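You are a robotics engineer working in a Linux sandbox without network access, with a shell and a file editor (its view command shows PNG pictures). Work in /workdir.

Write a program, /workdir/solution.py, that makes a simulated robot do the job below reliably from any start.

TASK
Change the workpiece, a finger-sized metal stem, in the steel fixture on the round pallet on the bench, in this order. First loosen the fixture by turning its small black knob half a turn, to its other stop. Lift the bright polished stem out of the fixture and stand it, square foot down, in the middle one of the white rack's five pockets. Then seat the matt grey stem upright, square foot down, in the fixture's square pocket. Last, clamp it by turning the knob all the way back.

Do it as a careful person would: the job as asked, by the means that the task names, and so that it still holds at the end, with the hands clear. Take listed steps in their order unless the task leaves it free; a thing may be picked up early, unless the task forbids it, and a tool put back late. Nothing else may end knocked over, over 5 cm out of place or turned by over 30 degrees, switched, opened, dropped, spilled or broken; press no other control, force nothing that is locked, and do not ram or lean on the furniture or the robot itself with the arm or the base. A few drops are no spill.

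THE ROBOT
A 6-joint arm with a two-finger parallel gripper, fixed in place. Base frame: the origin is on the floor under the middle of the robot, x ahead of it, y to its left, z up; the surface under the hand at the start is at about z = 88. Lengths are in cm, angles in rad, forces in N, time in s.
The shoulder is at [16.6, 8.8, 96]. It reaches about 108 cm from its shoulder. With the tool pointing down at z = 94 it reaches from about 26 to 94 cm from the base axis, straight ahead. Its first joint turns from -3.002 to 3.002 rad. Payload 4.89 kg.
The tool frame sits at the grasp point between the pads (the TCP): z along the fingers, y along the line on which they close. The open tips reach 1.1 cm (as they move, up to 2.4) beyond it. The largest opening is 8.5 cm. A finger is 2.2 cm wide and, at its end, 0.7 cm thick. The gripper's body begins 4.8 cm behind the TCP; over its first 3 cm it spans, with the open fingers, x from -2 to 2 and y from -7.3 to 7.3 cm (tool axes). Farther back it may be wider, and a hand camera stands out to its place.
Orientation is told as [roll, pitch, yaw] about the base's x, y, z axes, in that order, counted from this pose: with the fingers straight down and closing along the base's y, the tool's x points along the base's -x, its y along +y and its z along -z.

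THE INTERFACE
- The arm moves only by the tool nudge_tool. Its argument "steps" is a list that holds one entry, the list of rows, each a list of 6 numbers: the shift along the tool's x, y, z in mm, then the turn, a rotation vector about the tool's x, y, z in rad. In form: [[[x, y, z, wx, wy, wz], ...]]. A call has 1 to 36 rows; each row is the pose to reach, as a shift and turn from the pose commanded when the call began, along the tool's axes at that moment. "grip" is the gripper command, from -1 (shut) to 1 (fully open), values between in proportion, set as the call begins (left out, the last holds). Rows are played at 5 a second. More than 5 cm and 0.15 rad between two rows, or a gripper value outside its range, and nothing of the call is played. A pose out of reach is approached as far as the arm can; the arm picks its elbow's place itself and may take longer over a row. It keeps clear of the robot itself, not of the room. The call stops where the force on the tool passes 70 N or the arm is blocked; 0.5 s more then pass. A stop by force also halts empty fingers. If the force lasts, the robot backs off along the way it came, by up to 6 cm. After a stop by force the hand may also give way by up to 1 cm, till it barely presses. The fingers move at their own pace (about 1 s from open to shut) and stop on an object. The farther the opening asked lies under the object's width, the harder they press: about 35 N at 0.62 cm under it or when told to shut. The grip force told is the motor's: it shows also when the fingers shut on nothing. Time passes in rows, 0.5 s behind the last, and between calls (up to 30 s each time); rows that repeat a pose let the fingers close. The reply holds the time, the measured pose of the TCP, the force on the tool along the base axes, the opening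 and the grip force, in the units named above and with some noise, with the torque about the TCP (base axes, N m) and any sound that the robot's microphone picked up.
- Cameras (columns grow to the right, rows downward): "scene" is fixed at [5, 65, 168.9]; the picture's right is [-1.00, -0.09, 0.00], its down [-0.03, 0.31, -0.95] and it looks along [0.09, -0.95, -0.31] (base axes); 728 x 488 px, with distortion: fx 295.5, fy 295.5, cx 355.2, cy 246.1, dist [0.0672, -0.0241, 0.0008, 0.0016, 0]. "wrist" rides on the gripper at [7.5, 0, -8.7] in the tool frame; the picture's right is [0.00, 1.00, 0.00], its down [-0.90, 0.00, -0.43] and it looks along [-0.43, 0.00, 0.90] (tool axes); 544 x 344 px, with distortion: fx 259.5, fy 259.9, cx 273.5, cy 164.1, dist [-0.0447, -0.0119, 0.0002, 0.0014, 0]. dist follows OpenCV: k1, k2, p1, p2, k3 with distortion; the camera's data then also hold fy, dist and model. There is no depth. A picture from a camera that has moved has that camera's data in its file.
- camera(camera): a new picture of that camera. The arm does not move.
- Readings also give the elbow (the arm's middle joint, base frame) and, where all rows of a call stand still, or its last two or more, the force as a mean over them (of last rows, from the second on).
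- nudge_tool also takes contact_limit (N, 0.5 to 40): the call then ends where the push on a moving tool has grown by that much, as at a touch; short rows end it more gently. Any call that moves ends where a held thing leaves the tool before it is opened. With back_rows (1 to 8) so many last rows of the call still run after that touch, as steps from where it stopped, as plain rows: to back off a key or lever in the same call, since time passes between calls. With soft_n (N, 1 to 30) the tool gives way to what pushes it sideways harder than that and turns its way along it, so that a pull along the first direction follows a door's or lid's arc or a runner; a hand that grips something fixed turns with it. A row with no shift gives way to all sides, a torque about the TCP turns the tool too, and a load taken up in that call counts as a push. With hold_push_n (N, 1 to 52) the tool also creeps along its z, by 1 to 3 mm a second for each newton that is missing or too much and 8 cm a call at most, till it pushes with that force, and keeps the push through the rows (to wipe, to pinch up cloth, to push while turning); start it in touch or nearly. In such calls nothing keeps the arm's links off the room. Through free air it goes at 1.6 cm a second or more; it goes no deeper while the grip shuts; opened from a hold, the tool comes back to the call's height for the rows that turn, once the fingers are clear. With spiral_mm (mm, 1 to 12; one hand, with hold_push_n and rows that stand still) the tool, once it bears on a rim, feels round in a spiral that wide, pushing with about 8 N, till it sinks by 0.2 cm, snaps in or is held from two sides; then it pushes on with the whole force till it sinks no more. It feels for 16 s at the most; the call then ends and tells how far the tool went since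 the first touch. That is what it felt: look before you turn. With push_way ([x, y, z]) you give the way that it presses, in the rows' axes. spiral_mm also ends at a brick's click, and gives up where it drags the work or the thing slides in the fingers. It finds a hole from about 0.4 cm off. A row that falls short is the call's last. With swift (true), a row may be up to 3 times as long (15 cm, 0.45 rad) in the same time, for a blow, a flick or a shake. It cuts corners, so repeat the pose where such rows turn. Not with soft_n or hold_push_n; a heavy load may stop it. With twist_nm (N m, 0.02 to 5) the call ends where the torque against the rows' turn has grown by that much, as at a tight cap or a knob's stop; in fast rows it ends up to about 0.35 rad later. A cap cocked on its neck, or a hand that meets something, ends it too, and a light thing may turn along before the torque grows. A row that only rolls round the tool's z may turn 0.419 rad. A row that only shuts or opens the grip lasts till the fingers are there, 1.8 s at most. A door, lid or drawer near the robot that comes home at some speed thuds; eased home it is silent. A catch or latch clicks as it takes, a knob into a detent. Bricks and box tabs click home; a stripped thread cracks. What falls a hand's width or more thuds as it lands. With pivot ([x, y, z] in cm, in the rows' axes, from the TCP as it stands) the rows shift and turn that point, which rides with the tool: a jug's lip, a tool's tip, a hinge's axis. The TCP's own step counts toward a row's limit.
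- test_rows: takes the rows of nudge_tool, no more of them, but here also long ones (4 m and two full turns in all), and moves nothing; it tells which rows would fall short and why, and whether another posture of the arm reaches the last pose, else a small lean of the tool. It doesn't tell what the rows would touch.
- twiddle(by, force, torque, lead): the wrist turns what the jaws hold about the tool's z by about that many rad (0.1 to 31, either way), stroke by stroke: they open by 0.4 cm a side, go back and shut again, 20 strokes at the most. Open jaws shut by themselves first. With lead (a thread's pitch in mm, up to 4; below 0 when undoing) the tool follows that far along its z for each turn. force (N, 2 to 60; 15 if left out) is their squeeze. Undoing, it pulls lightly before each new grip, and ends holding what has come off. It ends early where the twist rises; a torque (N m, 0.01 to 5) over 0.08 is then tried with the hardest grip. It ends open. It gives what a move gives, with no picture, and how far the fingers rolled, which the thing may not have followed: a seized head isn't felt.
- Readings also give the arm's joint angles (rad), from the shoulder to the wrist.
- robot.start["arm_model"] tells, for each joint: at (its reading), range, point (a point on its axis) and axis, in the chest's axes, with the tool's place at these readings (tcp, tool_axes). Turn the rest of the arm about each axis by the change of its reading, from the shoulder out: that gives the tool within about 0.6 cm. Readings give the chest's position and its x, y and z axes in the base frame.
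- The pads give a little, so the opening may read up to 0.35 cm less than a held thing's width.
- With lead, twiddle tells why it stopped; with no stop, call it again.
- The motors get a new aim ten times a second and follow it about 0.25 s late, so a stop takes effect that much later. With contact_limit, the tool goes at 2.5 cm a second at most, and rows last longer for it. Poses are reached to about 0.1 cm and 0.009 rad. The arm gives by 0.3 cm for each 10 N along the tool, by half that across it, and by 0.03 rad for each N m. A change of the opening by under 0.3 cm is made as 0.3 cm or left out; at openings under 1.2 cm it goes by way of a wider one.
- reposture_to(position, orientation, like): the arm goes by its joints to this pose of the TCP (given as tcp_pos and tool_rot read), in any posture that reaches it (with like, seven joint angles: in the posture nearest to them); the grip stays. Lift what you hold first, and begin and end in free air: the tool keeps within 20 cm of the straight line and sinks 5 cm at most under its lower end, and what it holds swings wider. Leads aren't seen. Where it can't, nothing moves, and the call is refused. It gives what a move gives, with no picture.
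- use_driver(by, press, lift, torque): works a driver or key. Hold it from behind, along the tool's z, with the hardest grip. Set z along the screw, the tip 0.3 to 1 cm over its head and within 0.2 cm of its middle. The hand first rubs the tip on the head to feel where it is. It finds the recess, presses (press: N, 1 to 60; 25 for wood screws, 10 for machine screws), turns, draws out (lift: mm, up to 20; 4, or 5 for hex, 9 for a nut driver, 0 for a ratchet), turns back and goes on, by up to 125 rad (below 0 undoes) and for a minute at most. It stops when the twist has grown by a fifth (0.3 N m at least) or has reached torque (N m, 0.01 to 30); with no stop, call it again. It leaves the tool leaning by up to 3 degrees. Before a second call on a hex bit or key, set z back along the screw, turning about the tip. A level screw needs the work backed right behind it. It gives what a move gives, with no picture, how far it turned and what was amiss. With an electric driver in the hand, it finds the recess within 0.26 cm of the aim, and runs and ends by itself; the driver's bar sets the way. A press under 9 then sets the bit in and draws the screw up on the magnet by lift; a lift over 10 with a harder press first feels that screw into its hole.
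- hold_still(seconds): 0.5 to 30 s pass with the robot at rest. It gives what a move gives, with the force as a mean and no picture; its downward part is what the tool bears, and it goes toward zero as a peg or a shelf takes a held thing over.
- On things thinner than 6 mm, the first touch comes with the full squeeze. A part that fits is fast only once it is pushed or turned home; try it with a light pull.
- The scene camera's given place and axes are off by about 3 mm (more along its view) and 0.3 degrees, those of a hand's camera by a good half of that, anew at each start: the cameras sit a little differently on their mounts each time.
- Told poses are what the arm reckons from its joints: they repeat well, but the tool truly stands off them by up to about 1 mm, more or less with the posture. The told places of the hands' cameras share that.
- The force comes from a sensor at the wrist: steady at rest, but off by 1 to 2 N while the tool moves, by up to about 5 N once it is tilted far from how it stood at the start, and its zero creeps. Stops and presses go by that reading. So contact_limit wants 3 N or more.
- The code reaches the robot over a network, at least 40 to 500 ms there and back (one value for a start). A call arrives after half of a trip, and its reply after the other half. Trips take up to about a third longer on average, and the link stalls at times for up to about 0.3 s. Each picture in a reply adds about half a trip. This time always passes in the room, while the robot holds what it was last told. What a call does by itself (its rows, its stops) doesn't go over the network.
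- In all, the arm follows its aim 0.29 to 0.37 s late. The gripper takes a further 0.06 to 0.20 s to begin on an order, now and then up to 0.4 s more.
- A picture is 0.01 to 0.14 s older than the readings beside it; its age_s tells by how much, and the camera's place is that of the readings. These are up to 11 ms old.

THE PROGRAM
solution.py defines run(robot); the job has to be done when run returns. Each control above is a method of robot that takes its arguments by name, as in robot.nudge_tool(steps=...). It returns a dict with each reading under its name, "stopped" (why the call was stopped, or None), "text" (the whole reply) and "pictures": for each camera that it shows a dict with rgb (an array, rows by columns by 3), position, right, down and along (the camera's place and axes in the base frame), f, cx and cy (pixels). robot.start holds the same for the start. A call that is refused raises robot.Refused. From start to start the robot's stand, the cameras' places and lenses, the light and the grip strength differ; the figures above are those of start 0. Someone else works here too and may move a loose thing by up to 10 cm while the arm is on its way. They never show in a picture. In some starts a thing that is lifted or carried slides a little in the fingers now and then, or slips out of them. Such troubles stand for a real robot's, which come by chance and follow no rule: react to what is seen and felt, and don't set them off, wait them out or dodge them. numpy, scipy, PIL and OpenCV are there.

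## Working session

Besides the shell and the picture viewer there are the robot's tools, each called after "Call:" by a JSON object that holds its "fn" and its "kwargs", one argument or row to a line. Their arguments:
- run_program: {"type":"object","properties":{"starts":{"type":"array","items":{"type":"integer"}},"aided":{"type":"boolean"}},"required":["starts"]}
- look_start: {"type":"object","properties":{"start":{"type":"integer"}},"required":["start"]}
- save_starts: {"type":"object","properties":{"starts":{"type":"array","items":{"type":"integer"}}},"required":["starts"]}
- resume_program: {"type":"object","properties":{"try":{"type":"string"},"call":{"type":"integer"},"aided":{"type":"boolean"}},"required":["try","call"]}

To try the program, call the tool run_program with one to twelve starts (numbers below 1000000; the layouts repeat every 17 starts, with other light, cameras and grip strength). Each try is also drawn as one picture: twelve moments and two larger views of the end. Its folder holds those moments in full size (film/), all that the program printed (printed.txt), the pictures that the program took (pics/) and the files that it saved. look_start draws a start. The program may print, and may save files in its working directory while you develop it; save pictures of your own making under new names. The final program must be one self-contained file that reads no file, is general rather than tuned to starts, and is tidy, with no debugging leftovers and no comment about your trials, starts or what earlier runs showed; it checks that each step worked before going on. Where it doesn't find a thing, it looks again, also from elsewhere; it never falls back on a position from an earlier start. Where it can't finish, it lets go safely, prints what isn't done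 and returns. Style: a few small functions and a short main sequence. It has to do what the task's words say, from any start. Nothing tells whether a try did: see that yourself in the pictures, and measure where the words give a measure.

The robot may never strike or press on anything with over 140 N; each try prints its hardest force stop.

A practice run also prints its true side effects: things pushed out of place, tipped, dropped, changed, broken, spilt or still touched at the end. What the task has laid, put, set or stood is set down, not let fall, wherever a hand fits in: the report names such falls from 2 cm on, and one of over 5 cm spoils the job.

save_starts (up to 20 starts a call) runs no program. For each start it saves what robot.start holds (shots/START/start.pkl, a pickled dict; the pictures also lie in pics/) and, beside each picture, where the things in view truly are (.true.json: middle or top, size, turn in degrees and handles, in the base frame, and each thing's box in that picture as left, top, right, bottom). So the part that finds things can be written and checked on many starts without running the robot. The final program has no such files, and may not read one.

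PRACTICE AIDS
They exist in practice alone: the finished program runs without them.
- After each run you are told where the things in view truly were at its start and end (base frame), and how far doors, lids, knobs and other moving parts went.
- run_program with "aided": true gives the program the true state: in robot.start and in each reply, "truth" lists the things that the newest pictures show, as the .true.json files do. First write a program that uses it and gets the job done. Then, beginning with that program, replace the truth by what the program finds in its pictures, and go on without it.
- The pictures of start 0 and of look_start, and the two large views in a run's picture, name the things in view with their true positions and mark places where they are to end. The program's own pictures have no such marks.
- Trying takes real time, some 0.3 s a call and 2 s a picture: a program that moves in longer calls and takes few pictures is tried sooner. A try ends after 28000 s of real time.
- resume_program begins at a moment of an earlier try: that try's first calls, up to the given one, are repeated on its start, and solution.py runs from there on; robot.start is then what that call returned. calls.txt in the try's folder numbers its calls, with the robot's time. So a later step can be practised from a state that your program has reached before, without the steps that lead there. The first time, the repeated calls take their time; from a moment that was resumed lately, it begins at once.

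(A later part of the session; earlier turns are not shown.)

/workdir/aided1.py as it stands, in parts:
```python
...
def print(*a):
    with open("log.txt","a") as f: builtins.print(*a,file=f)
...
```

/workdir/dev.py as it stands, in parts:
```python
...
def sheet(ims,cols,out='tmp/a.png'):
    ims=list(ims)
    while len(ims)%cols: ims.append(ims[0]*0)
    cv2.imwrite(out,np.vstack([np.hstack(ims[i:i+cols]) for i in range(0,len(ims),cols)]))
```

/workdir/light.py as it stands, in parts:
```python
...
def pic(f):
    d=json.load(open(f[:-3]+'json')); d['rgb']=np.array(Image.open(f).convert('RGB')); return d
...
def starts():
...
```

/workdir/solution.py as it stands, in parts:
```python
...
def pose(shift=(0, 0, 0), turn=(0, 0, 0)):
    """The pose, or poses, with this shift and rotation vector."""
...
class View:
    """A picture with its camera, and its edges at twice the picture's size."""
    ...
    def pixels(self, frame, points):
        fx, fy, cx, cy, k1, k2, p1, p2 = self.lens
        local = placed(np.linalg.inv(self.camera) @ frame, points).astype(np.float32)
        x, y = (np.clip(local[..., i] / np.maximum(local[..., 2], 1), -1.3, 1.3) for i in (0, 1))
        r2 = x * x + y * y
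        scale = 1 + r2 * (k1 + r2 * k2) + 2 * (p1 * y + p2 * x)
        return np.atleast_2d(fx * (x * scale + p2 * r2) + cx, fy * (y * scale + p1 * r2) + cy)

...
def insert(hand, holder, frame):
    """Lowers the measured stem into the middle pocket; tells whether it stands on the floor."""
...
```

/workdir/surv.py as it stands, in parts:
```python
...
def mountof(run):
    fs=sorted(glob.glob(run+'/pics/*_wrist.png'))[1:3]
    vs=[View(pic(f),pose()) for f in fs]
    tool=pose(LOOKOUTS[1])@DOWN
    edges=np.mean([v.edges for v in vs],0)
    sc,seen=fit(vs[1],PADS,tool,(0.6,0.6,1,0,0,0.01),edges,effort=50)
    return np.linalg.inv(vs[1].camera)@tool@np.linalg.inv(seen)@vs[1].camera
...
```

Call:
{"fn": "run_program", "kwargs": {
  "starts": [610021,623458,637795,648132,659469,671806,684143,696480,708817,721154,733491,745828]
}}

```text
start 610021: the program ran to its end; ended at 381 s after 140 calls; force stops 0; side effects: none; picture: runs/038_start610021/film.png
truly, at the start (base frame, cm): fixture knob middle [80.7, 1.6, 102.6], turned to -0.0 degrees (shut 0.0, open 180.0); bright stem middle [89.2, 1.7, 104.9], turned 90.0 degrees; finished rack third pocket top [58.5, 0.0, 88.8], turned -90.0 degrees; matt stem middle [68.4, -0.1, 92.6], turned -90.0 degrees; fixture pocket top [89.0, 1.6, 101.0], turned 90.0 degrees; digital scale tare button middle [56.7, -28.5, 89.9], slid to -0.0 (shut 0.0, open 0.2); digital scale middle [65.3, -23.0, 88.9], turned -90.0 degrees
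truly, at the end (base frame, cm): fixture knob middle [80.7, 1.6, 102.6], turned to 0.0 degrees (shut 0.0, open 180.0); bright stem middle [58.5, 0.1, 92.6], turned 91.0 degrees; finished rack third pocket top [58.5, 0.0, 88.8], turned -90.0 degrees; matt stem middle [89.0, 1.5, 104.9], turned -90.0 degrees; fixture pocket top [89.0, 1.6, 101.0], turned 90.0 degrees; finished rack middle [58.5, 0.0, 89.2], turned -90.0 degrees; fixture jaw middle [87.2, 1.6, 101.7], slid to 0.01 (shut 0.0, open 0.5); raw rack middle [68.5, 0.0, 89.2], turned -90.0 degrees; gauge pin middle [62.0, 18.0, 91.8], turned -90.0 degrees; fixture pallet middle [85.0, 2.0, 96.6], turned 90.0 degrees; gauge pin middle [62.0, 22.0, 91.8], turned -90.0 degrees; gauge pin middle [62.0, 26.0, 91.8], turned -90.0 degrees; pin holder middle [62.0, 24.0, 89.4], turned -90.0 degrees; digital scale middle [65.3, -23.0, 88.9], turned -90.0 degrees; gauge pin middle [62.0, 30.0, 91.8], turned -90.0 degrees; digital scale tare button middle [56.7, -28.5, 89.9], slid to -0.0 (shut 0.0, open 0.2)
truly, parts that move: fixture knob turns from 0 (shut) to 180 (open) degrees: -0 at the start, -0 to 180 on the way, 0 at the end; digital scale tare button slides from 0 (shut) to 2 (open) mm: -0 at the start, -0 to -0 on the way, -0 at the end; fixture jaw slides from 0 (shut) to 5 (open) mm: 0.1 at the start, 0.1 to 5.2 on the way, 0.1 at the end; chuck switch turns from 0 (shut) to 90 (open) degrees: 0 at the start, 0 to 0 on the way, 0 at the end; right bench drawer slides from 0 (shut) to 360 (open) mm: 0 at the start, 0 to 0 on the way, 0 at the end; start button slides from 0 (shut) to 4 (open) mm: -0 at the start, -0 to -0 on the way, -0 at the end
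Done: the workpiece is changed.

start 623458: the program ran to its end; ended at 424 s after 142 calls; force stops 0; side effects: none; picture: runs/038_start623458/film.png
truly, at the start (base frame, cm): fixture knob middle [80.7, 11.6, 102.6], turned to -0.0 degrees (shut 0.0, open 180.0); bright stem middle [89.2, 11.7, 104.9], turned 90.0 degrees; finished rack third pocket top [58.5, 10.0, 88.8], turned -90.0 degrees; matt stem middle [68.4, 9.9, 92.6], turned -90.0 degrees; fixture pocket top [89.0, 11.6, 101.0], turned 90.0 degrees
truly, at the end (base frame, cm): fixture knob middle [80.7, 11.6, 102.6], turned to 0.0 degrees (shut 0.0, open 180.0); bright stem middle [58.6, 10.1, 92.6], turned 91.0 degrees; finished rack third pocket top [58.5, 10.0, 88.8], turned -90.0 degrees; matt stem middle [89.0, 11.6, 104.9], turned -90.0 degrees; fixture pocket top [89.0, 11.6, 101.0], turned 90.0 degrees; finished rack middle [58.5, 10.0, 89.2], turned -90.0 degrees; raw rack middle [68.5, 10.0, 89.2], turned -90.0 degrees; digital scale middle [65.3, -13.0, 88.9], turned -90.0 degrees; digital scale tare button middle [56.7, -18.5, 89.9], slid to -0.0 (shut 0.0, open 0.2); fixture pallet middle [85.0, 12.0, 96.6], turned 90.0 degrees; gauge pin middle [62.0, 28.0, 91.8], turned -90.0 degrees; start button middle [75.0, -27.4, 94.7], slid to -0.0 (shut 0.0, open 0.4)
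truly, parts that move: fixture knob turns from 0 (shut) to 180 (open) degrees: -0 at the start, -0 to 180 on the way, 0 at the end; digital scale tare button slides from 0 (shut) to 2 (open) mm: -0 at the start, -0 to -0 on the way, -0 at the end; fixture jaw slides from 0 (shut) to 5 (open) mm: 0.1 at the start, 0.1 to 5.2 on the way, 0.1 at the end; start button slides from 0 (shut) to 4 (open) mm: -0 at the start, -0 to -0 on the way, -0 at the end; chuck switch turns from 0 (shut) to 90 (open) degrees: 0 at the start, 0 to 0 on the way, 0 at the end; right bench drawer slides from 0 (shut) to 360 (open) mm: 0 at the start, 0 to 0 on the way, 0 at the end
Done: the workpiece is changed.

start 637795: the program ran to its end; ended at 358 s after 142 calls; force stops 0; side effects: none; picture: runs/038_start637795/film.png
truly, at the start (base frame, cm): fixture knob middle [80.7, 11.6, 102.6], turned to -0.0 degrees (shut 0.0, open 180.0); bright stem middle [89.2, 11.7, 104.9], turned 90.0 degrees; finished rack third pocket top [58.5, 10.0, 88.8], turned -90.0 degrees; matt stem middle [68.4, 9.9, 92.6], turned -90.0 degrees; fixture pocket top [89.0, 11.6, 101.0], turned 90.0 degrees
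truly, at the end (base frame, cm): fixture knob middle [80.7, 11.6, 102.6], turned to 0.0 degrees (shut 0.0, open 180.0); bright stem middle [58.5, 10.1, 92.6], turned 91.0 degrees; finished rack third pocket top [58.5, 10.0, 88.8], turned -90.0 degrees; matt stem middle [89.0, 11.5, 104.9], turned -90.0 degrees; fixture pocket top [89.0, 11.6, 101.0], turned 90.0 degrees; finished rack middle [58.5, 10.0, 89.2], turned -90.0 degrees; raw rack middle [68.5, 10.0, 89.2], turned -90.0 degrees; digital scale middle [65.3, -13.0, 88.9], turned -90.0 degrees; digital scale tare button middle [56.7, -18.5, 89.9], slid to -0.0 (shut 0.0, open 0.2); fixture pallet middle [85.0, 12.0, 96.6], turned 90.0 degrees; gauge pin middle [62.0, 28.0, 91.8], turned -90.0 degrees; start button middle [75.0, -27.4, 94.7], slid to -0.0 (shut 0.0, open 0.4)
truly, parts that move: fixture knob turns from 0 (shut) to 180 (open) degrees: -0 at the start, -0 to 180 on the way, 0 at the end; digital scale tare button slides from 0 (shut) to 2 (open) mm: -0 at the start, -0 to -0 on the way, -0 at the end; start button slides from 0 (shut) to 4 (open) mm: -0 at the start, -0 to -0 on the way, -0 at the end; fixture jaw slides from 0 (shut) to 5 (open) mm: 0.1 at the start, 0.1 to 5.2 on the way, 0.1 at the end; chuck switch turns from 0 (shut) to 90 (open) degrees: 0 at the start, 0 to 0 on the way, 0 at the end; right bench drawer slides from 0 (shut) to 360 (open) mm: 0 at the start, 0 to 0 on the way, 0 at the end
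Done: the workpiece is changed.

start 648132: the program ran to its end; ended at 414 s after 144 calls; force stops 0; side effects: none; picture: runs/038_start648132/film.png
truly, at the start (base frame, cm): fixture knob middle [80.7, 1.6, 102.6], turned to -0.0 degrees (shut 0.0, open 180.0); bright stem middle [89.2, 1.7, 104.9], turned 90.0 degrees; finished rack third pocket top [58.5, 0.0, 88.8], turned -90.0 degrees; matt stem middle [68.4, -0.1, 92.6], turned -90.0 degrees; fixture pocket top [89.0, 1.6, 101.0], turned 90.0 degrees; finished rack middle [58.5, 0.0, 89.2], turned -90.0 degrees
truly, at the end (base frame, cm): fixture knob middle [80.7, 1.6, 102.6], turned to -0.0 degrees (shut 0.0, open 180.0); bright stem middle [58.6, 0.1, 92.6], turned 90.0 degrees; finished rack third pocket top [58.5, 0.0, 88.8], turned -90.0 degrees; matt stem middle [89.0, 1.5, 104.9], turned -90.0 degrees; fixture pocket top [89.0, 1.6, 101.0], turned 90.0 degrees; finished rack middle [58.5, 0.0, 89.2], turned -90.0 degrees; fixture jaw middle [87.2, 1.6, 101.7], slid to 0.01 (shut 0.0, open 0.5); raw rack middle [68.5, 0.0, 89.2], turned -90.0 degrees; gauge pin middle [62.0, 18.0, 91.8], turned -90.0 degrees; fixture pallet middle [85.0, 2.0, 96.6], turned 90.0 degrees; gauge pin middle [62.0, 22.0, 91.8], turned -90.0 degrees; gauge pin middle [62.0, 26.0, 91.8], turned -90.0 degrees; digital scale middle [65.3, -23.0, 88.9], turned -90.0 degrees; pin holder middle [62.0, 24.0, 89.4], turned -90.0 degrees; gauge pin middle [62.0, 30.0, 91.8], turned -90.0 degrees; digital scale tare button middle [56.7, -28.5, 89.9], slid to -0.0 (shut 0.0, open 0.2)
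truly, parts that move: fixture knob turns from 0 (shut) to 180 (open) degrees: -0 at the start, -0 to 180 on the way, -0 at the end; digital scale tare button slides from 0 (shut) to 2 (open) mm: -0 at the start, -0 to -0 on the way, -0 at the end; fixture jaw slides from 0 (shut) to 5 (open) mm: 0.1 at the start, 0.1 to 5.2 on the way, 0.1 at the end; right bench drawer slides from 0 (shut) to 360 (open) mm: 0 at the start, 0 to 0 on the way, 0 at the end; start button slides from 0 (shut) to 4 (open) mm: -0 at the start, -0 to -0 on the way, -0 at the end; chuck switch turns from 0 (shut) to 90 (open) degrees: 0 at the start, 0 to 0 on the way, 0 at the end
Done: the workpiece is changed.

start 659469: the program ran to its end; ended at 386 s after 144 calls; force stops 0; side effects: none; picture: runs/038_start659469/film.png
truly, at the start (base frame, cm): fixture knob middle [80.7, 6.6, 102.6], turned to -0.0 degrees (shut 0.0, open 180.0); bright stem middle [89.2, 6.7, 104.9], turned 90.0 degrees; finished rack third pocket top [58.5, 5.0, 88.8], turned -90.0 degrees; matt stem middle [68.4, 4.9, 92.6], turned -90.0 degrees; fixture pocket top [89.0, 6.6, 101.0], turned 90.0 degrees
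truly, at the end (base frame, cm): fixture knob middle [80.7, 6.6, 102.6], turned to 0.0 degrees (shut 0.0, open 180.0); bright stem middle [58.6, 5.1, 92.6], turned 89.0 degrees; finished rack third pocket top [58.5, 5.0, 88.8], turned -90.0 degrees; matt stem middle [89.0, 6.5, 104.9], turned -90.0 degrees; fixture pocket top [89.0, 6.6, 101.0], turned 90.0 degrees; finished rack middle [58.5, 5.0, 89.2], turned -90.0 degrees; fixture jaw middle [87.2, 6.6, 101.7], slid to 0.01 (shut 0.0, open 0.5); raw rack middle [68.5, 5.0, 89.2], turned -90.0 degrees; fixture pallet middle [85.0, 7.0, 96.6], turned 90.0 degrees; gauge pin middle [62.0, 23.0, 91.8], turned -90.0 degrees; digital scale middle [65.3, -18.0, 88.9], turned -90.0 degrees; digital scale tare button middle [56.7, -23.5, 89.9], slid to -0.0 (shut 0.0, open 0.2); gauge pin middle [62.0, 27.0, 91.8], turned -90.0 degrees; gauge pin middle [62.0, 31.0, 91.8], turned -90.0 degrees
truly, parts that move: fixture knob turns from 0 (shut) to 180 (open) degrees: -0 at the start, -0 to 180 on the way, 0 at the end; digital scale tare button slides from 0 (shut) to 2 (open) mm: -0 at the start, -0 to -0 on the way, -0 at the end; fixture jaw slides from 0 (shut) to 5 (open) mm: 0.1 at the start, 0.1 to 5.2 on the way, 0.1 at the end; start button slides from 0 (shut) to 4 (open) mm: -0 at the start, -0 to -0 on the way, -0 at the end; right bench drawer slides from 0 (shut) to 360 (open) mm: 0 at the start, 0 to 0 on the way, 0 at the end; chuck switch turns from 0 (shut) to 90 (open) degrees: 0 at the start, 0 to 0 on the way, 0 at the end
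Done: the workpiece is changed.

start 671806: the program ran to its end; ended at 349 s after 142 calls; force stops 0; side effects: none; picture: runs/038_start671806/film.png
truly, at the start (base frame, cm): fixture knob middle [80.7, 11.6, 102.6], turned to -0.0 degrees (shut 0.0, open 180.0); bright stem middle [89.2, 11.7, 104.9], turned 90.0 degrees; finished rack third pocket top [58.5, 10.0, 88.8], turned -90.0 degrees; matt stem middle [68.4, 9.9, 92.6], turned -90.0 degrees; fixture pocket top [89.0, 11.6, 101.0], turned 90.0 degrees
truly, at the end (base frame, cm): fixture knob middle [80.7, 11.6, 102.6], turned to 0.0 degrees (shut 0.0, open 180.0); bright stem middle [58.6, 10.1, 92.6], turned 90.0 degrees; finished rack third pocket top [58.5, 10.0, 88.8], turned -90.0 degrees; matt stem middle [89.0, 11.5, 104.9], turned -90.0 degrees; fixture pocket top [89.0, 11.6, 101.0], turned 90.0 degrees; finished rack middle [58.5, 10.0, 89.2], turned -90.0 degrees; raw rack middle [68.5, 10.0, 89.2], turned -90.0 degrees; digital scale middle [65.3, -13.0, 88.9], turned -90.0 degrees; digital scale tare button middle [56.7, -18.5, 89.9], slid to -0.0 (shut 0.0, open 0.2); fixture pallet middle [85.0, 12.0, 96.6], turned 90.0 degrees; gauge pin middle [62.0, 28.0, 91.8], turned -90.0 degrees; start button middle [75.0, -27.4, 94.7], slid to -0.0 (shut 0.0, open 0.4); oil pad tin middle [83.0, -16.5, 89.1], turned -90.0 degrees
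truly, parts that move: fixture knob turns from 0 (shut) to 180 (open) degrees: -0 at the start, -0 to 180 on the way, 0 at the end; digital scale tare button slides from 0 (shut) to 2 (open) mm: -0 at the start, -0 to -0 on the way, -0 at the end; start button slides from 0 (shut) to 4 (open) mm: -0 at the start, -0 to -0 on the way, -0 at the end; fixture jaw slides from 0 (shut) to 5 (open) mm: 0.1 at the start, 0.1 to 5.2 on the way, 0.1 at the end; chuck switch turns from 0 (shut) to 90 (open) degrees: 0 at the start, 0 to 0 on the way, 0 at the end; right bench drawer slides from 0 (shut) to 360 (open) mm: 0 at the start, 0 to 0 on the way, 0 at the end
Done: the workpiece is changed.

start 684143: the program ran to its end; ended at 418 s after 150 calls; force stops 0; side effects: none; picture: runs/038_start684143/film.png
truly, at the start (base frame, cm): fixture knob middle [80.7, 1.6, 102.6], turned to -0.0 degrees (shut 0.0, open 180.0); bright stem middle [89.2, 1.7, 104.9], turned 90.0 degrees; finished rack third pocket top [58.5, 0.0, 88.8], turned -90.0 degrees; matt stem middle [68.4, -0.1, 92.6], turned -90.0 degrees; fixture pocket top [89.0, 1.6, 101.0], turned 90.0 degrees
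truly, at the end (base frame, cm): fixture knob middle [80.7, 1.6, 102.6], turned to -0.0 degrees (shut 0.0, open 180.0); bright stem middle [58.6, 0.1, 92.6], turned 91.0 degrees; finished rack third pocket top [58.5, 0.0, 88.8], turned -90.0 degrees; matt stem middle [89.0, 1.5, 104.9], turned -90.0 degrees; fixture pocket top [89.0, 1.6, 101.0], turned 90.0 degrees; finished rack middle [58.5, 0.0, 89.2], turned -90.0 degrees; raw rack middle [68.5, 0.0, 89.2], turned -90.0 degrees; gauge pin middle [62.0, 18.0, 91.8], turned -90.0 degrees; fixture pallet middle [85.0, 2.0, 96.6], turned 90.0 degrees; gauge pin middle [62.0, 22.0, 91.8], turned -90.0 degrees; gauge pin middle [62.0, 26.0, 91.8], turned -90.0 degrees; digital scale middle [65.3, -23.0, 88.9], turned -90.0 degrees; pin holder middle [62.0, 24.0, 89.4], turned -90.0 degrees; gauge pin middle [62.0, 30.0, 91.8], turned -90.0 degrees; digital scale tare button middle [56.7, -28.5, 89.9], slid to -0.0 (shut 0.0, open 0.2)
truly, parts that move: fixture knob turns from 0 (shut) to 180 (open) degrees: -0 at the start, -0 to 180 on the way, -0 at the end; digital scale tare button slides from 0 (shut) to 2 (open) mm: -0 at the start, -0 to -0 on the way, -0 at the end; fixture jaw slides from 0 (shut) to 5 (open) mm: 0.1 at the start, 0.1 to 5.2 on the way, 0.1 at the end; chuck switch turns from 0 (shut) to 90 (open) degrees: 0 at the start, 0 to 0 on the way, 0 at the end
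Done: the workpiece is changed.

start 696480: the program ran to its end; ended at 383 s after 139 calls; force stops 0; side effects: none; picture: runs/038_start696480/film.png
truly, at the start (base frame, cm): fixture knob middle [80.7, 1.6, 102.6], turned to -0.0 degrees (shut 0.0, open 180.0); bright stem middle [89.2, 1.7, 104.9], turned 90.0 degrees; finished rack third pocket top [58.5, 0.0, 88.8], turned -90.0 degrees; matt stem middle [68.4, -0.1, 92.6], turned -90.0 degrees; fixture pocket top [89.0, 1.6, 101.0], turned 90.0 degrees
truly, at the end (base frame, cm): fixture knob middle [80.7, 1.6, 102.6], turned to -0.0 degrees (shut 0.0, open 180.0); bright stem middle [58.6, 0.0, 92.6], turned 89.0 degrees; finished rack third pocket top [58.5, 0.0, 88.8], turned -90.0 degrees; matt stem middle [89.0, 1.4, 104.9], turned -90.0 degrees; fixture pocket top [89.0, 1.6, 101.0], turned 90.0 degrees; finished rack middle [58.5, 0.0, 89.2], turned -90.0 degrees; fixture jaw middle [87.2, 1.6, 101.7], slid to 0.01 (shut 0.0, open 0.5); raw rack middle [68.5, 0.0, 89.2], turned -90.0 degrees; gauge pin middle [62.0, 18.0, 91.8], turned -90.0 degrees; fixture pallet middle [85.0, 2.0, 96.6], turned 90.0 degrees; gauge pin middle [62.0, 22.0, 91.8], turned -90.0 degrees; gauge pin middle [62.0, 26.0, 91.8], turned -90.0 degrees; digital scale middle [65.3, -23.0, 88.9], turned -90.0 degrees; pin holder middle [62.0, 24.0, 89.4], turned -90.0 degrees; gauge pin middle [62.0, 30.0, 91.8], turned -90.0 degrees; digital scale tare button middle [56.7, -28.5, 89.9], slid to -0.0 (shut 0.0, open 0.2)
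truly, parts that move: fixture knob turns from 0 (shut) to 180 (open) degrees: -0 at the start, -0 to 180 on the way, -0 at the end; digital scale tare button slides from 0 (shut) to 2 (open) mm: -0 at the start, -0 to -0 on the way, -0 at the end; fixture jaw slides from 0 (shut) to 5 (open) mm: 0.1 at the start, 0.1 to 5.2 on the way, 0.1 at the end; right bench drawer slides from 0 (shut) to 360 (open) mm: 0 at the start, 0 to 0 on the way, 0 at the end; chuck switch turns from 0 (shut) to 90 (open) degrees: 0 at the start, 0 to 0 on the way, 0 at the end
Done: the workpiece is changed.

start 708817: the program ran to its end; ended at 448 s after 166 calls; force stops 0; side effects: none; picture: runs/038_start708817/film.png
truly, at the start (base frame, cm): fixture knob middle [80.7, 6.6, 102.6], turned to -0.0 degrees (shut 0.0, open 180.0); bright stem middle [89.2, 6.7, 104.9], turned 90.0 degrees; finished rack third pocket top [58.5, 5.0, 88.8], turned -90.0 degrees; matt stem middle [68.4, 4.9, 92.6], turned -90.0 degrees; fixture pocket top [89.0, 6.6, 101.0], turned 90.0 degrees
truly, at the end (base frame, cm): fixture knob middle [80.7, 6.6, 102.6], turned to 0.0 degrees (shut 0.0, open 180.0); bright stem middle [58.5, 5.1, 92.6], turned 91.0 degrees; finished rack third pocket top [58.5, 5.0, 88.8], turned -90.0 degrees; matt stem middle [89.0, 6.5, 104.9], turned -90.0 degrees; fixture pocket top [89.0, 6.6, 101.0], turned 90.0 degrees; finished rack middle [58.5, 5.0, 89.2], turned -90.0 degrees; fixture jaw middle [87.2, 6.6, 101.7], slid to 0.01 (shut 0.0, open 0.5); raw rack middle [68.5, 5.0, 89.2], turned -90.0 degrees; fixture pallet middle [85.0, 7.0, 96.6], turned 90.0 degrees; digital scale middle [65.3, -18.0, 88.9], turned -90.0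 degrees; gauge pin middle [62.0, 23.0, 91.8], turned -90.0 degrees; digital scale tare button middle [56.7, -23.5, 89.9], slid to -0.0 (shut 0.0, open 0.2); gauge pin middle [62.0, 27.0, 91.8], turned -90.0 degrees; gauge pin middle [62.0, 31.0, 91.8], turned -90.0 degrees
truly, parts that move: fixture knob turns from 0 (shut) to 180 (open) degrees: -0 at the start, -0 to 180 on the way, 0 at the end; digital scale tare button slides from 0 (shut) to 2 (open) mm: -0 at the start, -0 to -0 on the way, -0 at the end; fixture jaw slides from 0 (shut) to 5 (open) mm: 0.1 at the start, 0.1 to 5.2 on the way, 0.1 at the end; start button slides from 0 (shut) to 4 (open) mm: -0 at the start, -0 to -0 on the way, -0 at the end; right bench drawer slides from 0 (shut) to 360 (open) mm: 0 at the start, 0 to 0 on the way, 0 at the end; chuck switch turns from 0 (shut) to 90 (open) degrees: 0 at the start, 0 to 0 on the way, 0 at the end
Done: the workpiece is changed.

start 721154: the program ran to its end; ended at 371 s after 142 calls; force stops 0; side effects: none; picture: runs/038_start721154/film.png
truly, at the start (base frame, cm): fixture knob middle [80.7, 6.6, 102.6], turned to -0.0 degrees (shut 0.0, open 180.0); bright stem middle [89.2, 6.7, 104.9], turned 90.0 degrees; finished rack third pocket top [58.5, 5.0, 88.8], turned -90.0 degrees; matt stem middle [68.4, 4.9, 92.6], turned -90.0 degrees; fixture pocket top [89.0, 6.6, 101.0], turned 90.0 degrees; digital scale tare button middle [56.7, -23.5, 89.9], slid to -0.0 (shut 0.0, open 0.2); finished rack middle [58.5, 5.0, 89.2], turned -90.0 degrees; digital scale middle [65.3, -18.0, 88.9], turned -90.0 degrees; raw rack middle [68.5, 5.0, 89.2], turned -90.0 degrees
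truly, at the end (base frame, cm): fixture knob middle [80.7, 6.6, 102.6], turned to 0.0 degrees (shut 0.0, open 180.0); bright stem middle [58.5, 5.1, 92.6], turned 87.0 degrees; finished rack third pocket top [58.5, 5.0, 88.8], turned -90.0 degrees; matt stem middle [89.0, 6.5, 104.9], turned -90.0 degrees; fixture pocket top [89.0, 6.6, 101.0], turned 90.0 degrees; finished rack middle [58.5, 5.0, 89.2], turned -90.0 degrees; fixture jaw middle [87.2, 6.6, 101.7], slid to 0.01 (shut 0.0, open 0.5); raw rack middle [68.5, 5.0, 89.2], turned -90.0 degrees; fixture pallet middle [85.0, 7.0, 96.6], turned 90.0 degrees; gauge pin middle [62.0, 23.0, 91.8], turned -90.0 degrees; digital scale middle [65.3, -18.0, 88.9], turned -90.0 degrees; digital scale tare button middle [56.7, -23.5, 89.9], slid to -0.0 (shut 0.0, open 0.2); gauge pin middle [62.0, 27.0, 91.8], turned -90.0 degrees; gauge pin middle [62.0, 31.0, 91.8], turned -90.0 degrees; pin holder middle [62.0, 29.0, 89.4], turned -90.0 degrees
truly, parts that move: fixture knob turns from 0 (shut) to 180 (open) degrees: -0 at the start, -0 to 180 on the way, 0 at the end; digital scale tare button slides from 0 (shut) to 2 (open) mm: -0 at the start, -0 to -0 on the way, -0 at the end; fixture jaw slides from 0 (shut) to 5 (open) mm: 0.1 at the start, 0.1 to 5.2 on the way, 0.1 at the end; start button slides from 0 (shut) to 4 (open) mm: -0 at the start, -0 to -0 on the way, -0 at the end; right bench drawer slides from 0 (shut) to 360 (open) mm: 0 at the start, 0 to 0 on the way, 0 at the end; chuck switch turns from 0 (shut) to 90 (open) degrees: 0 at the start, 0 to 0 on the way, 0 at the end
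Done: the workpiece is changed.

start 733491: the program ran to its end; ended at 405 s after 142 calls; force stops 0; side effects: none; picture: runs/038_start733491/film.png
truly, at the start (base frame, cm): fixture knob middle [80.7, 11.6, 102.6], turned to -0.0 degrees (shut 0.0, open 180.0); bright stem middle [89.2, 11.7, 104.9], turned 90.0 degrees; finished rack third pocket top [58.5, 10.0, 88.8], turned -90.0 degrees; matt stem middle [68.4, 9.9, 92.6], turned -90.0 degrees; fixture pocket top [89.0, 11.6, 101.0], turned 90.0 degrees
truly, at the end (base frame, cm): fixture knob middle [80.7, 11.6, 102.6], turned to 0.0 degrees (shut 0.0, open 180.0); bright stem middle [58.6, 10.0, 92.6], turned 91.0 degrees; finished rack third pocket top [58.5, 10.0, 88.8], turned -90.0 degrees; matt stem middle [89.0, 11.5, 104.9], turned -90.0 degrees; fixture pocket top [89.0, 11.6, 101.0], turned 90.0 degrees; finished rack middle [58.5, 10.0, 89.2], turned -90.0 degrees; fixture jaw middle [87.2, 11.6, 101.7], slid to 0.01 (shut 0.0, open 0.5); raw rack middle [68.5, 10.0, 89.2], turned -90.0 degrees; digital scale middle [65.3, -13.0, 88.9], turned -90.0 degrees; digital scale tare button middle [56.7, -18.5, 89.9], slid to -0.0 (shut 0.0, open 0.2); fixture pallet middle [85.0, 12.0, 96.6], turned 90.0 degrees; gauge pin middle [62.0, 28.0, 91.8], turned -90.0 degrees; start button middle [75.0, -27.4, 94.7], slid to -0.0 (shut 0.0, open 0.4)
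truly, parts that move: fixture knob turns from 0 (shut) to 180 (open) degrees: -0 at the start, -0 to 180 on the way, 0 at the end; fixture jaw slides from 0 (shut) to 5 (open) mm: 0.1 at the start, 0.1 to 5.2 on the way, 0.1 at the end; digital scale tare button slides from 0 (shut) to 2 (open) mm: -0 at the start, -0 to -0 on the way, -0 at the end; start button slides from 0 (shut) to 4 (open) mm: -0 at the start, -0 to -0 on the way, -0 at the end; chuck switch turns from 0 (shut) to 90 (open) degrees: 0 at the start, 0 to 0 on the way, 0 at the end; right bench drawer slides from 0 (shut) to 360 (open) mm: 0 at the start, 0 to 0 on the way, 0 at the end
Done: the workpiece is changed.

start 745828: the program ran to its end; ended at 355 s after 140 calls; force stops 0; side effects: none; picture: runs/038_start745828/film.png
truly, at the start (base frame, cm): fixture knob middle [80.7, 1.6, 102.6], turned to -0.0 degrees (shut 0.0, open 180.0); bright stem middle [89.2, 1.7, 104.9], turned 90.0 degrees; finished rack third pocket top [58.5, 0.0, 88.8], turned -90.0 degrees; matt stem middle [68.4, -0.1, 92.6], turned -90.0 degrees; fixture pocket top [89.0, 1.6, 101.0], turned 90.0 degrees; finished rack middle [58.5, 0.0, 89.2], turned -90.0 degrees; digital scale tare button middle [56.7, -28.5, 89.9], slid to -0.0 (shut 0.0, open 0.2); raw rack middle [68.5, 0.0, 89.2], turned -90.0 degrees; digital scale middle [65.3, -23.0, 88.9], turned -90.0 degrees
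truly, at the end (base frame, cm): fixture knob middle [80.7, 1.6, 102.6], turned to 0.0 degrees (shut 0.0, open 180.0); bright stem middle [58.6, 0.0, 92.6], turned 91.0 degrees; finished rack third pocket top [58.5, 0.0, 88.8], turned -90.0 degrees; matt stem middle [89.0, 1.5, 104.9], turned -90.0 degrees; fixture pocket top [89.0, 1.6, 101.0], turned 90.0 degrees; finished rack middle [58.5, 0.0, 89.2], turned -90.0 degrees; fixture jaw middle [87.2, 1.6, 101.7], slid to 0.01 (shut 0.0, open 0.5); raw rack middle [68.5, 0.0, 89.2], turned -90.0 degrees; gauge pin middle [62.0, 18.0, 91.8], turned -90.0 degrees; fixture pallet middle [85.0, 2.0, 96.6], turned 90.0 degrees; gauge pin middle [62.0, 22.0, 91.8], turned -90.0 degrees; gauge pin middle [62.0, 26.0, 91.8], turned -90.0 degrees; digital scale middle [65.3, -23.0, 88.9], turned -90.0 degrees; pin holder middle [62.0, 24.0, 89.4], turned -90.0 degrees; gauge pin middle [62.0, 30.0, 91.8], turned -90.0 degrees; digital scale tare button middle [56.7, -28.5, 89.9], slid to -0.0 (shut 0.0, open 0.2)
truly, parts that move: fixture knob turns from 0 (shut) to 180 (open) degrees: -0 at the start, -0 to 180 on the way, 0 at the end; digital scale tare button slides from 0 (shut) to 2 (open) mm: -0 at the start, -0 to -0 on the way, -0 at the end; fixture jaw slides from 0 (shut) to 5 (open) mm: 0.1 at the start, 0.1 to 5.2 on the way, 0.1 at the end; right bench drawer slides from 0 (shut) to 360 (open) mm: 0 at the start, 0 to 0 on the way, 0 at the end; chuck switch turns from 0 (shut) to 90 (open) degrees: 0 at the start, 0 to 0 on the way, 0 at the end
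Done: the workpiece is changed.
```

View /workdir/runs/038_start708817/film.png

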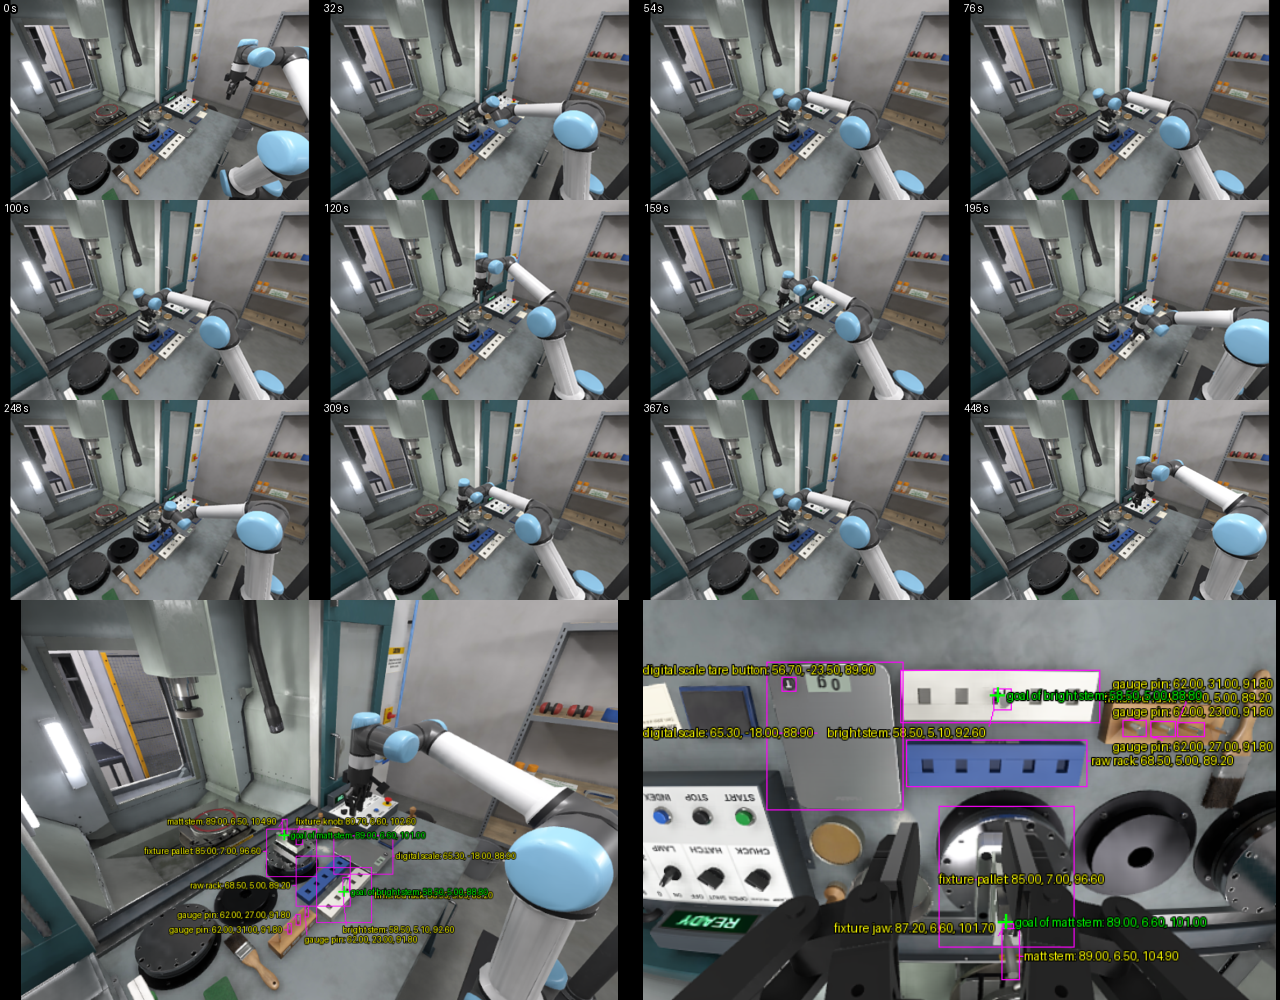

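```bash
cd /workdir; cat > tmp/s9.py <<'E'
import sys; sys.path.insert(0,'.')
from light import *
ims=[]
for d in sorted(glob.glob('runs/038_start*')):
    y0=starts()[int(d[14:])][1]; fs=sorted(glob.glob(d+'/pics/*_wrist.png')); row=[]
    for x,dy,z in((58.5,0,90.4),(89.04,1.6,102.2)):
        # the last picture from the checking station above that pocket
        ps=[p for p in map(pic,fs) if abs(p['position'][0]-(x-9.5))<1.5 and abs(p['position'][2]-(z+17))<1.5]
        v=View(ps[-1],pose()); u,w=v.pixels(pose((x,y0+dy,z)),[(0,0,1.5)]); u,w=int(u[0,0]),int(w[0,0])
        im=cv2.resize(ps[-1]['rgb'][w-60:w+70,u-70:u+70,::-1],None,fx=2,fy=2,interpolation=cv2.INTER_CUBIC)
        cv2.putText(im,d[14:],(4,16),0,0.55,(0,0,255),2); ims.append(im)
sheet(ims,6)
hs=[pic(f)['position'] for f in sorted(glob.glob('runs/038_start708817/pics/*_wrist.png'))]
print(np.round(hs,0).astype(int).tolist())
E
python tmp/s9.py; md5sum solution.py runs/038_start708817/solution.py
```

```text
[[27, -17, 141], [52, 0, 133], [67, 0, 133], [68, 0, 133], [66, 7, 109], [66, 6, 109], [66, 7, 109], [67, 0, 133], [67, 20, 133], [52, 0, 133], [80, 7, 119], [49, 5, 109], [47, 7, 107], [47, 2, 107], [48, 5, 107], [49, 5, 104], [49, 5, 101], [49, 5, 107], [52, 0, 133], [59, 5, 107], [80, 7, 120], [77, 9, 119], [78, 4, 119], [78, 7, 119], [80, 7, 116], [79, 8, 115], [80, 8, 116], [79, 7, 115], [79, 8, 116], [79, 8, 115], [79, 8, 116], [79, 8, 115], [80, 8, 116], [79, 8, 113], [79, 6, 119], [66, 6, 109], [66, 7, 109], [80, 7, 119]]
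ff6a6c41ae255e2d9215421f8952e5a6  solution.py
ff6a6c41ae255e2d9215421f8952e5a6  runs/038_start708817/solution.py
```

View /workdir/tmp/a.png

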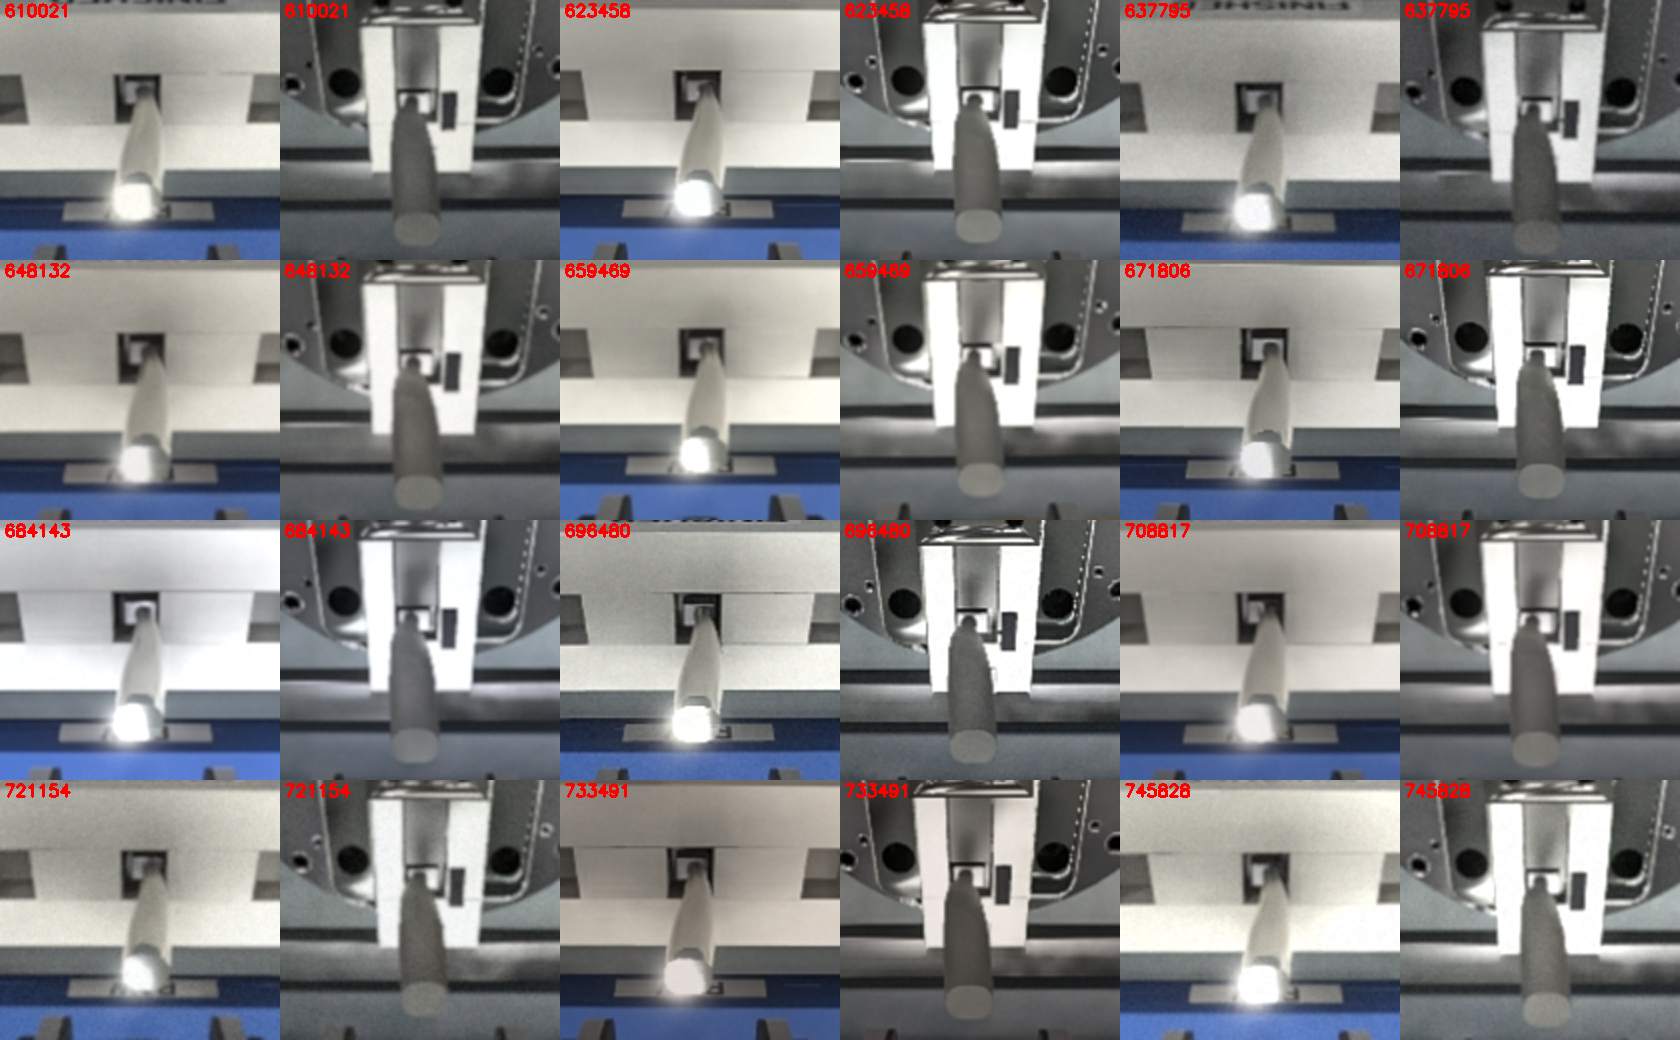

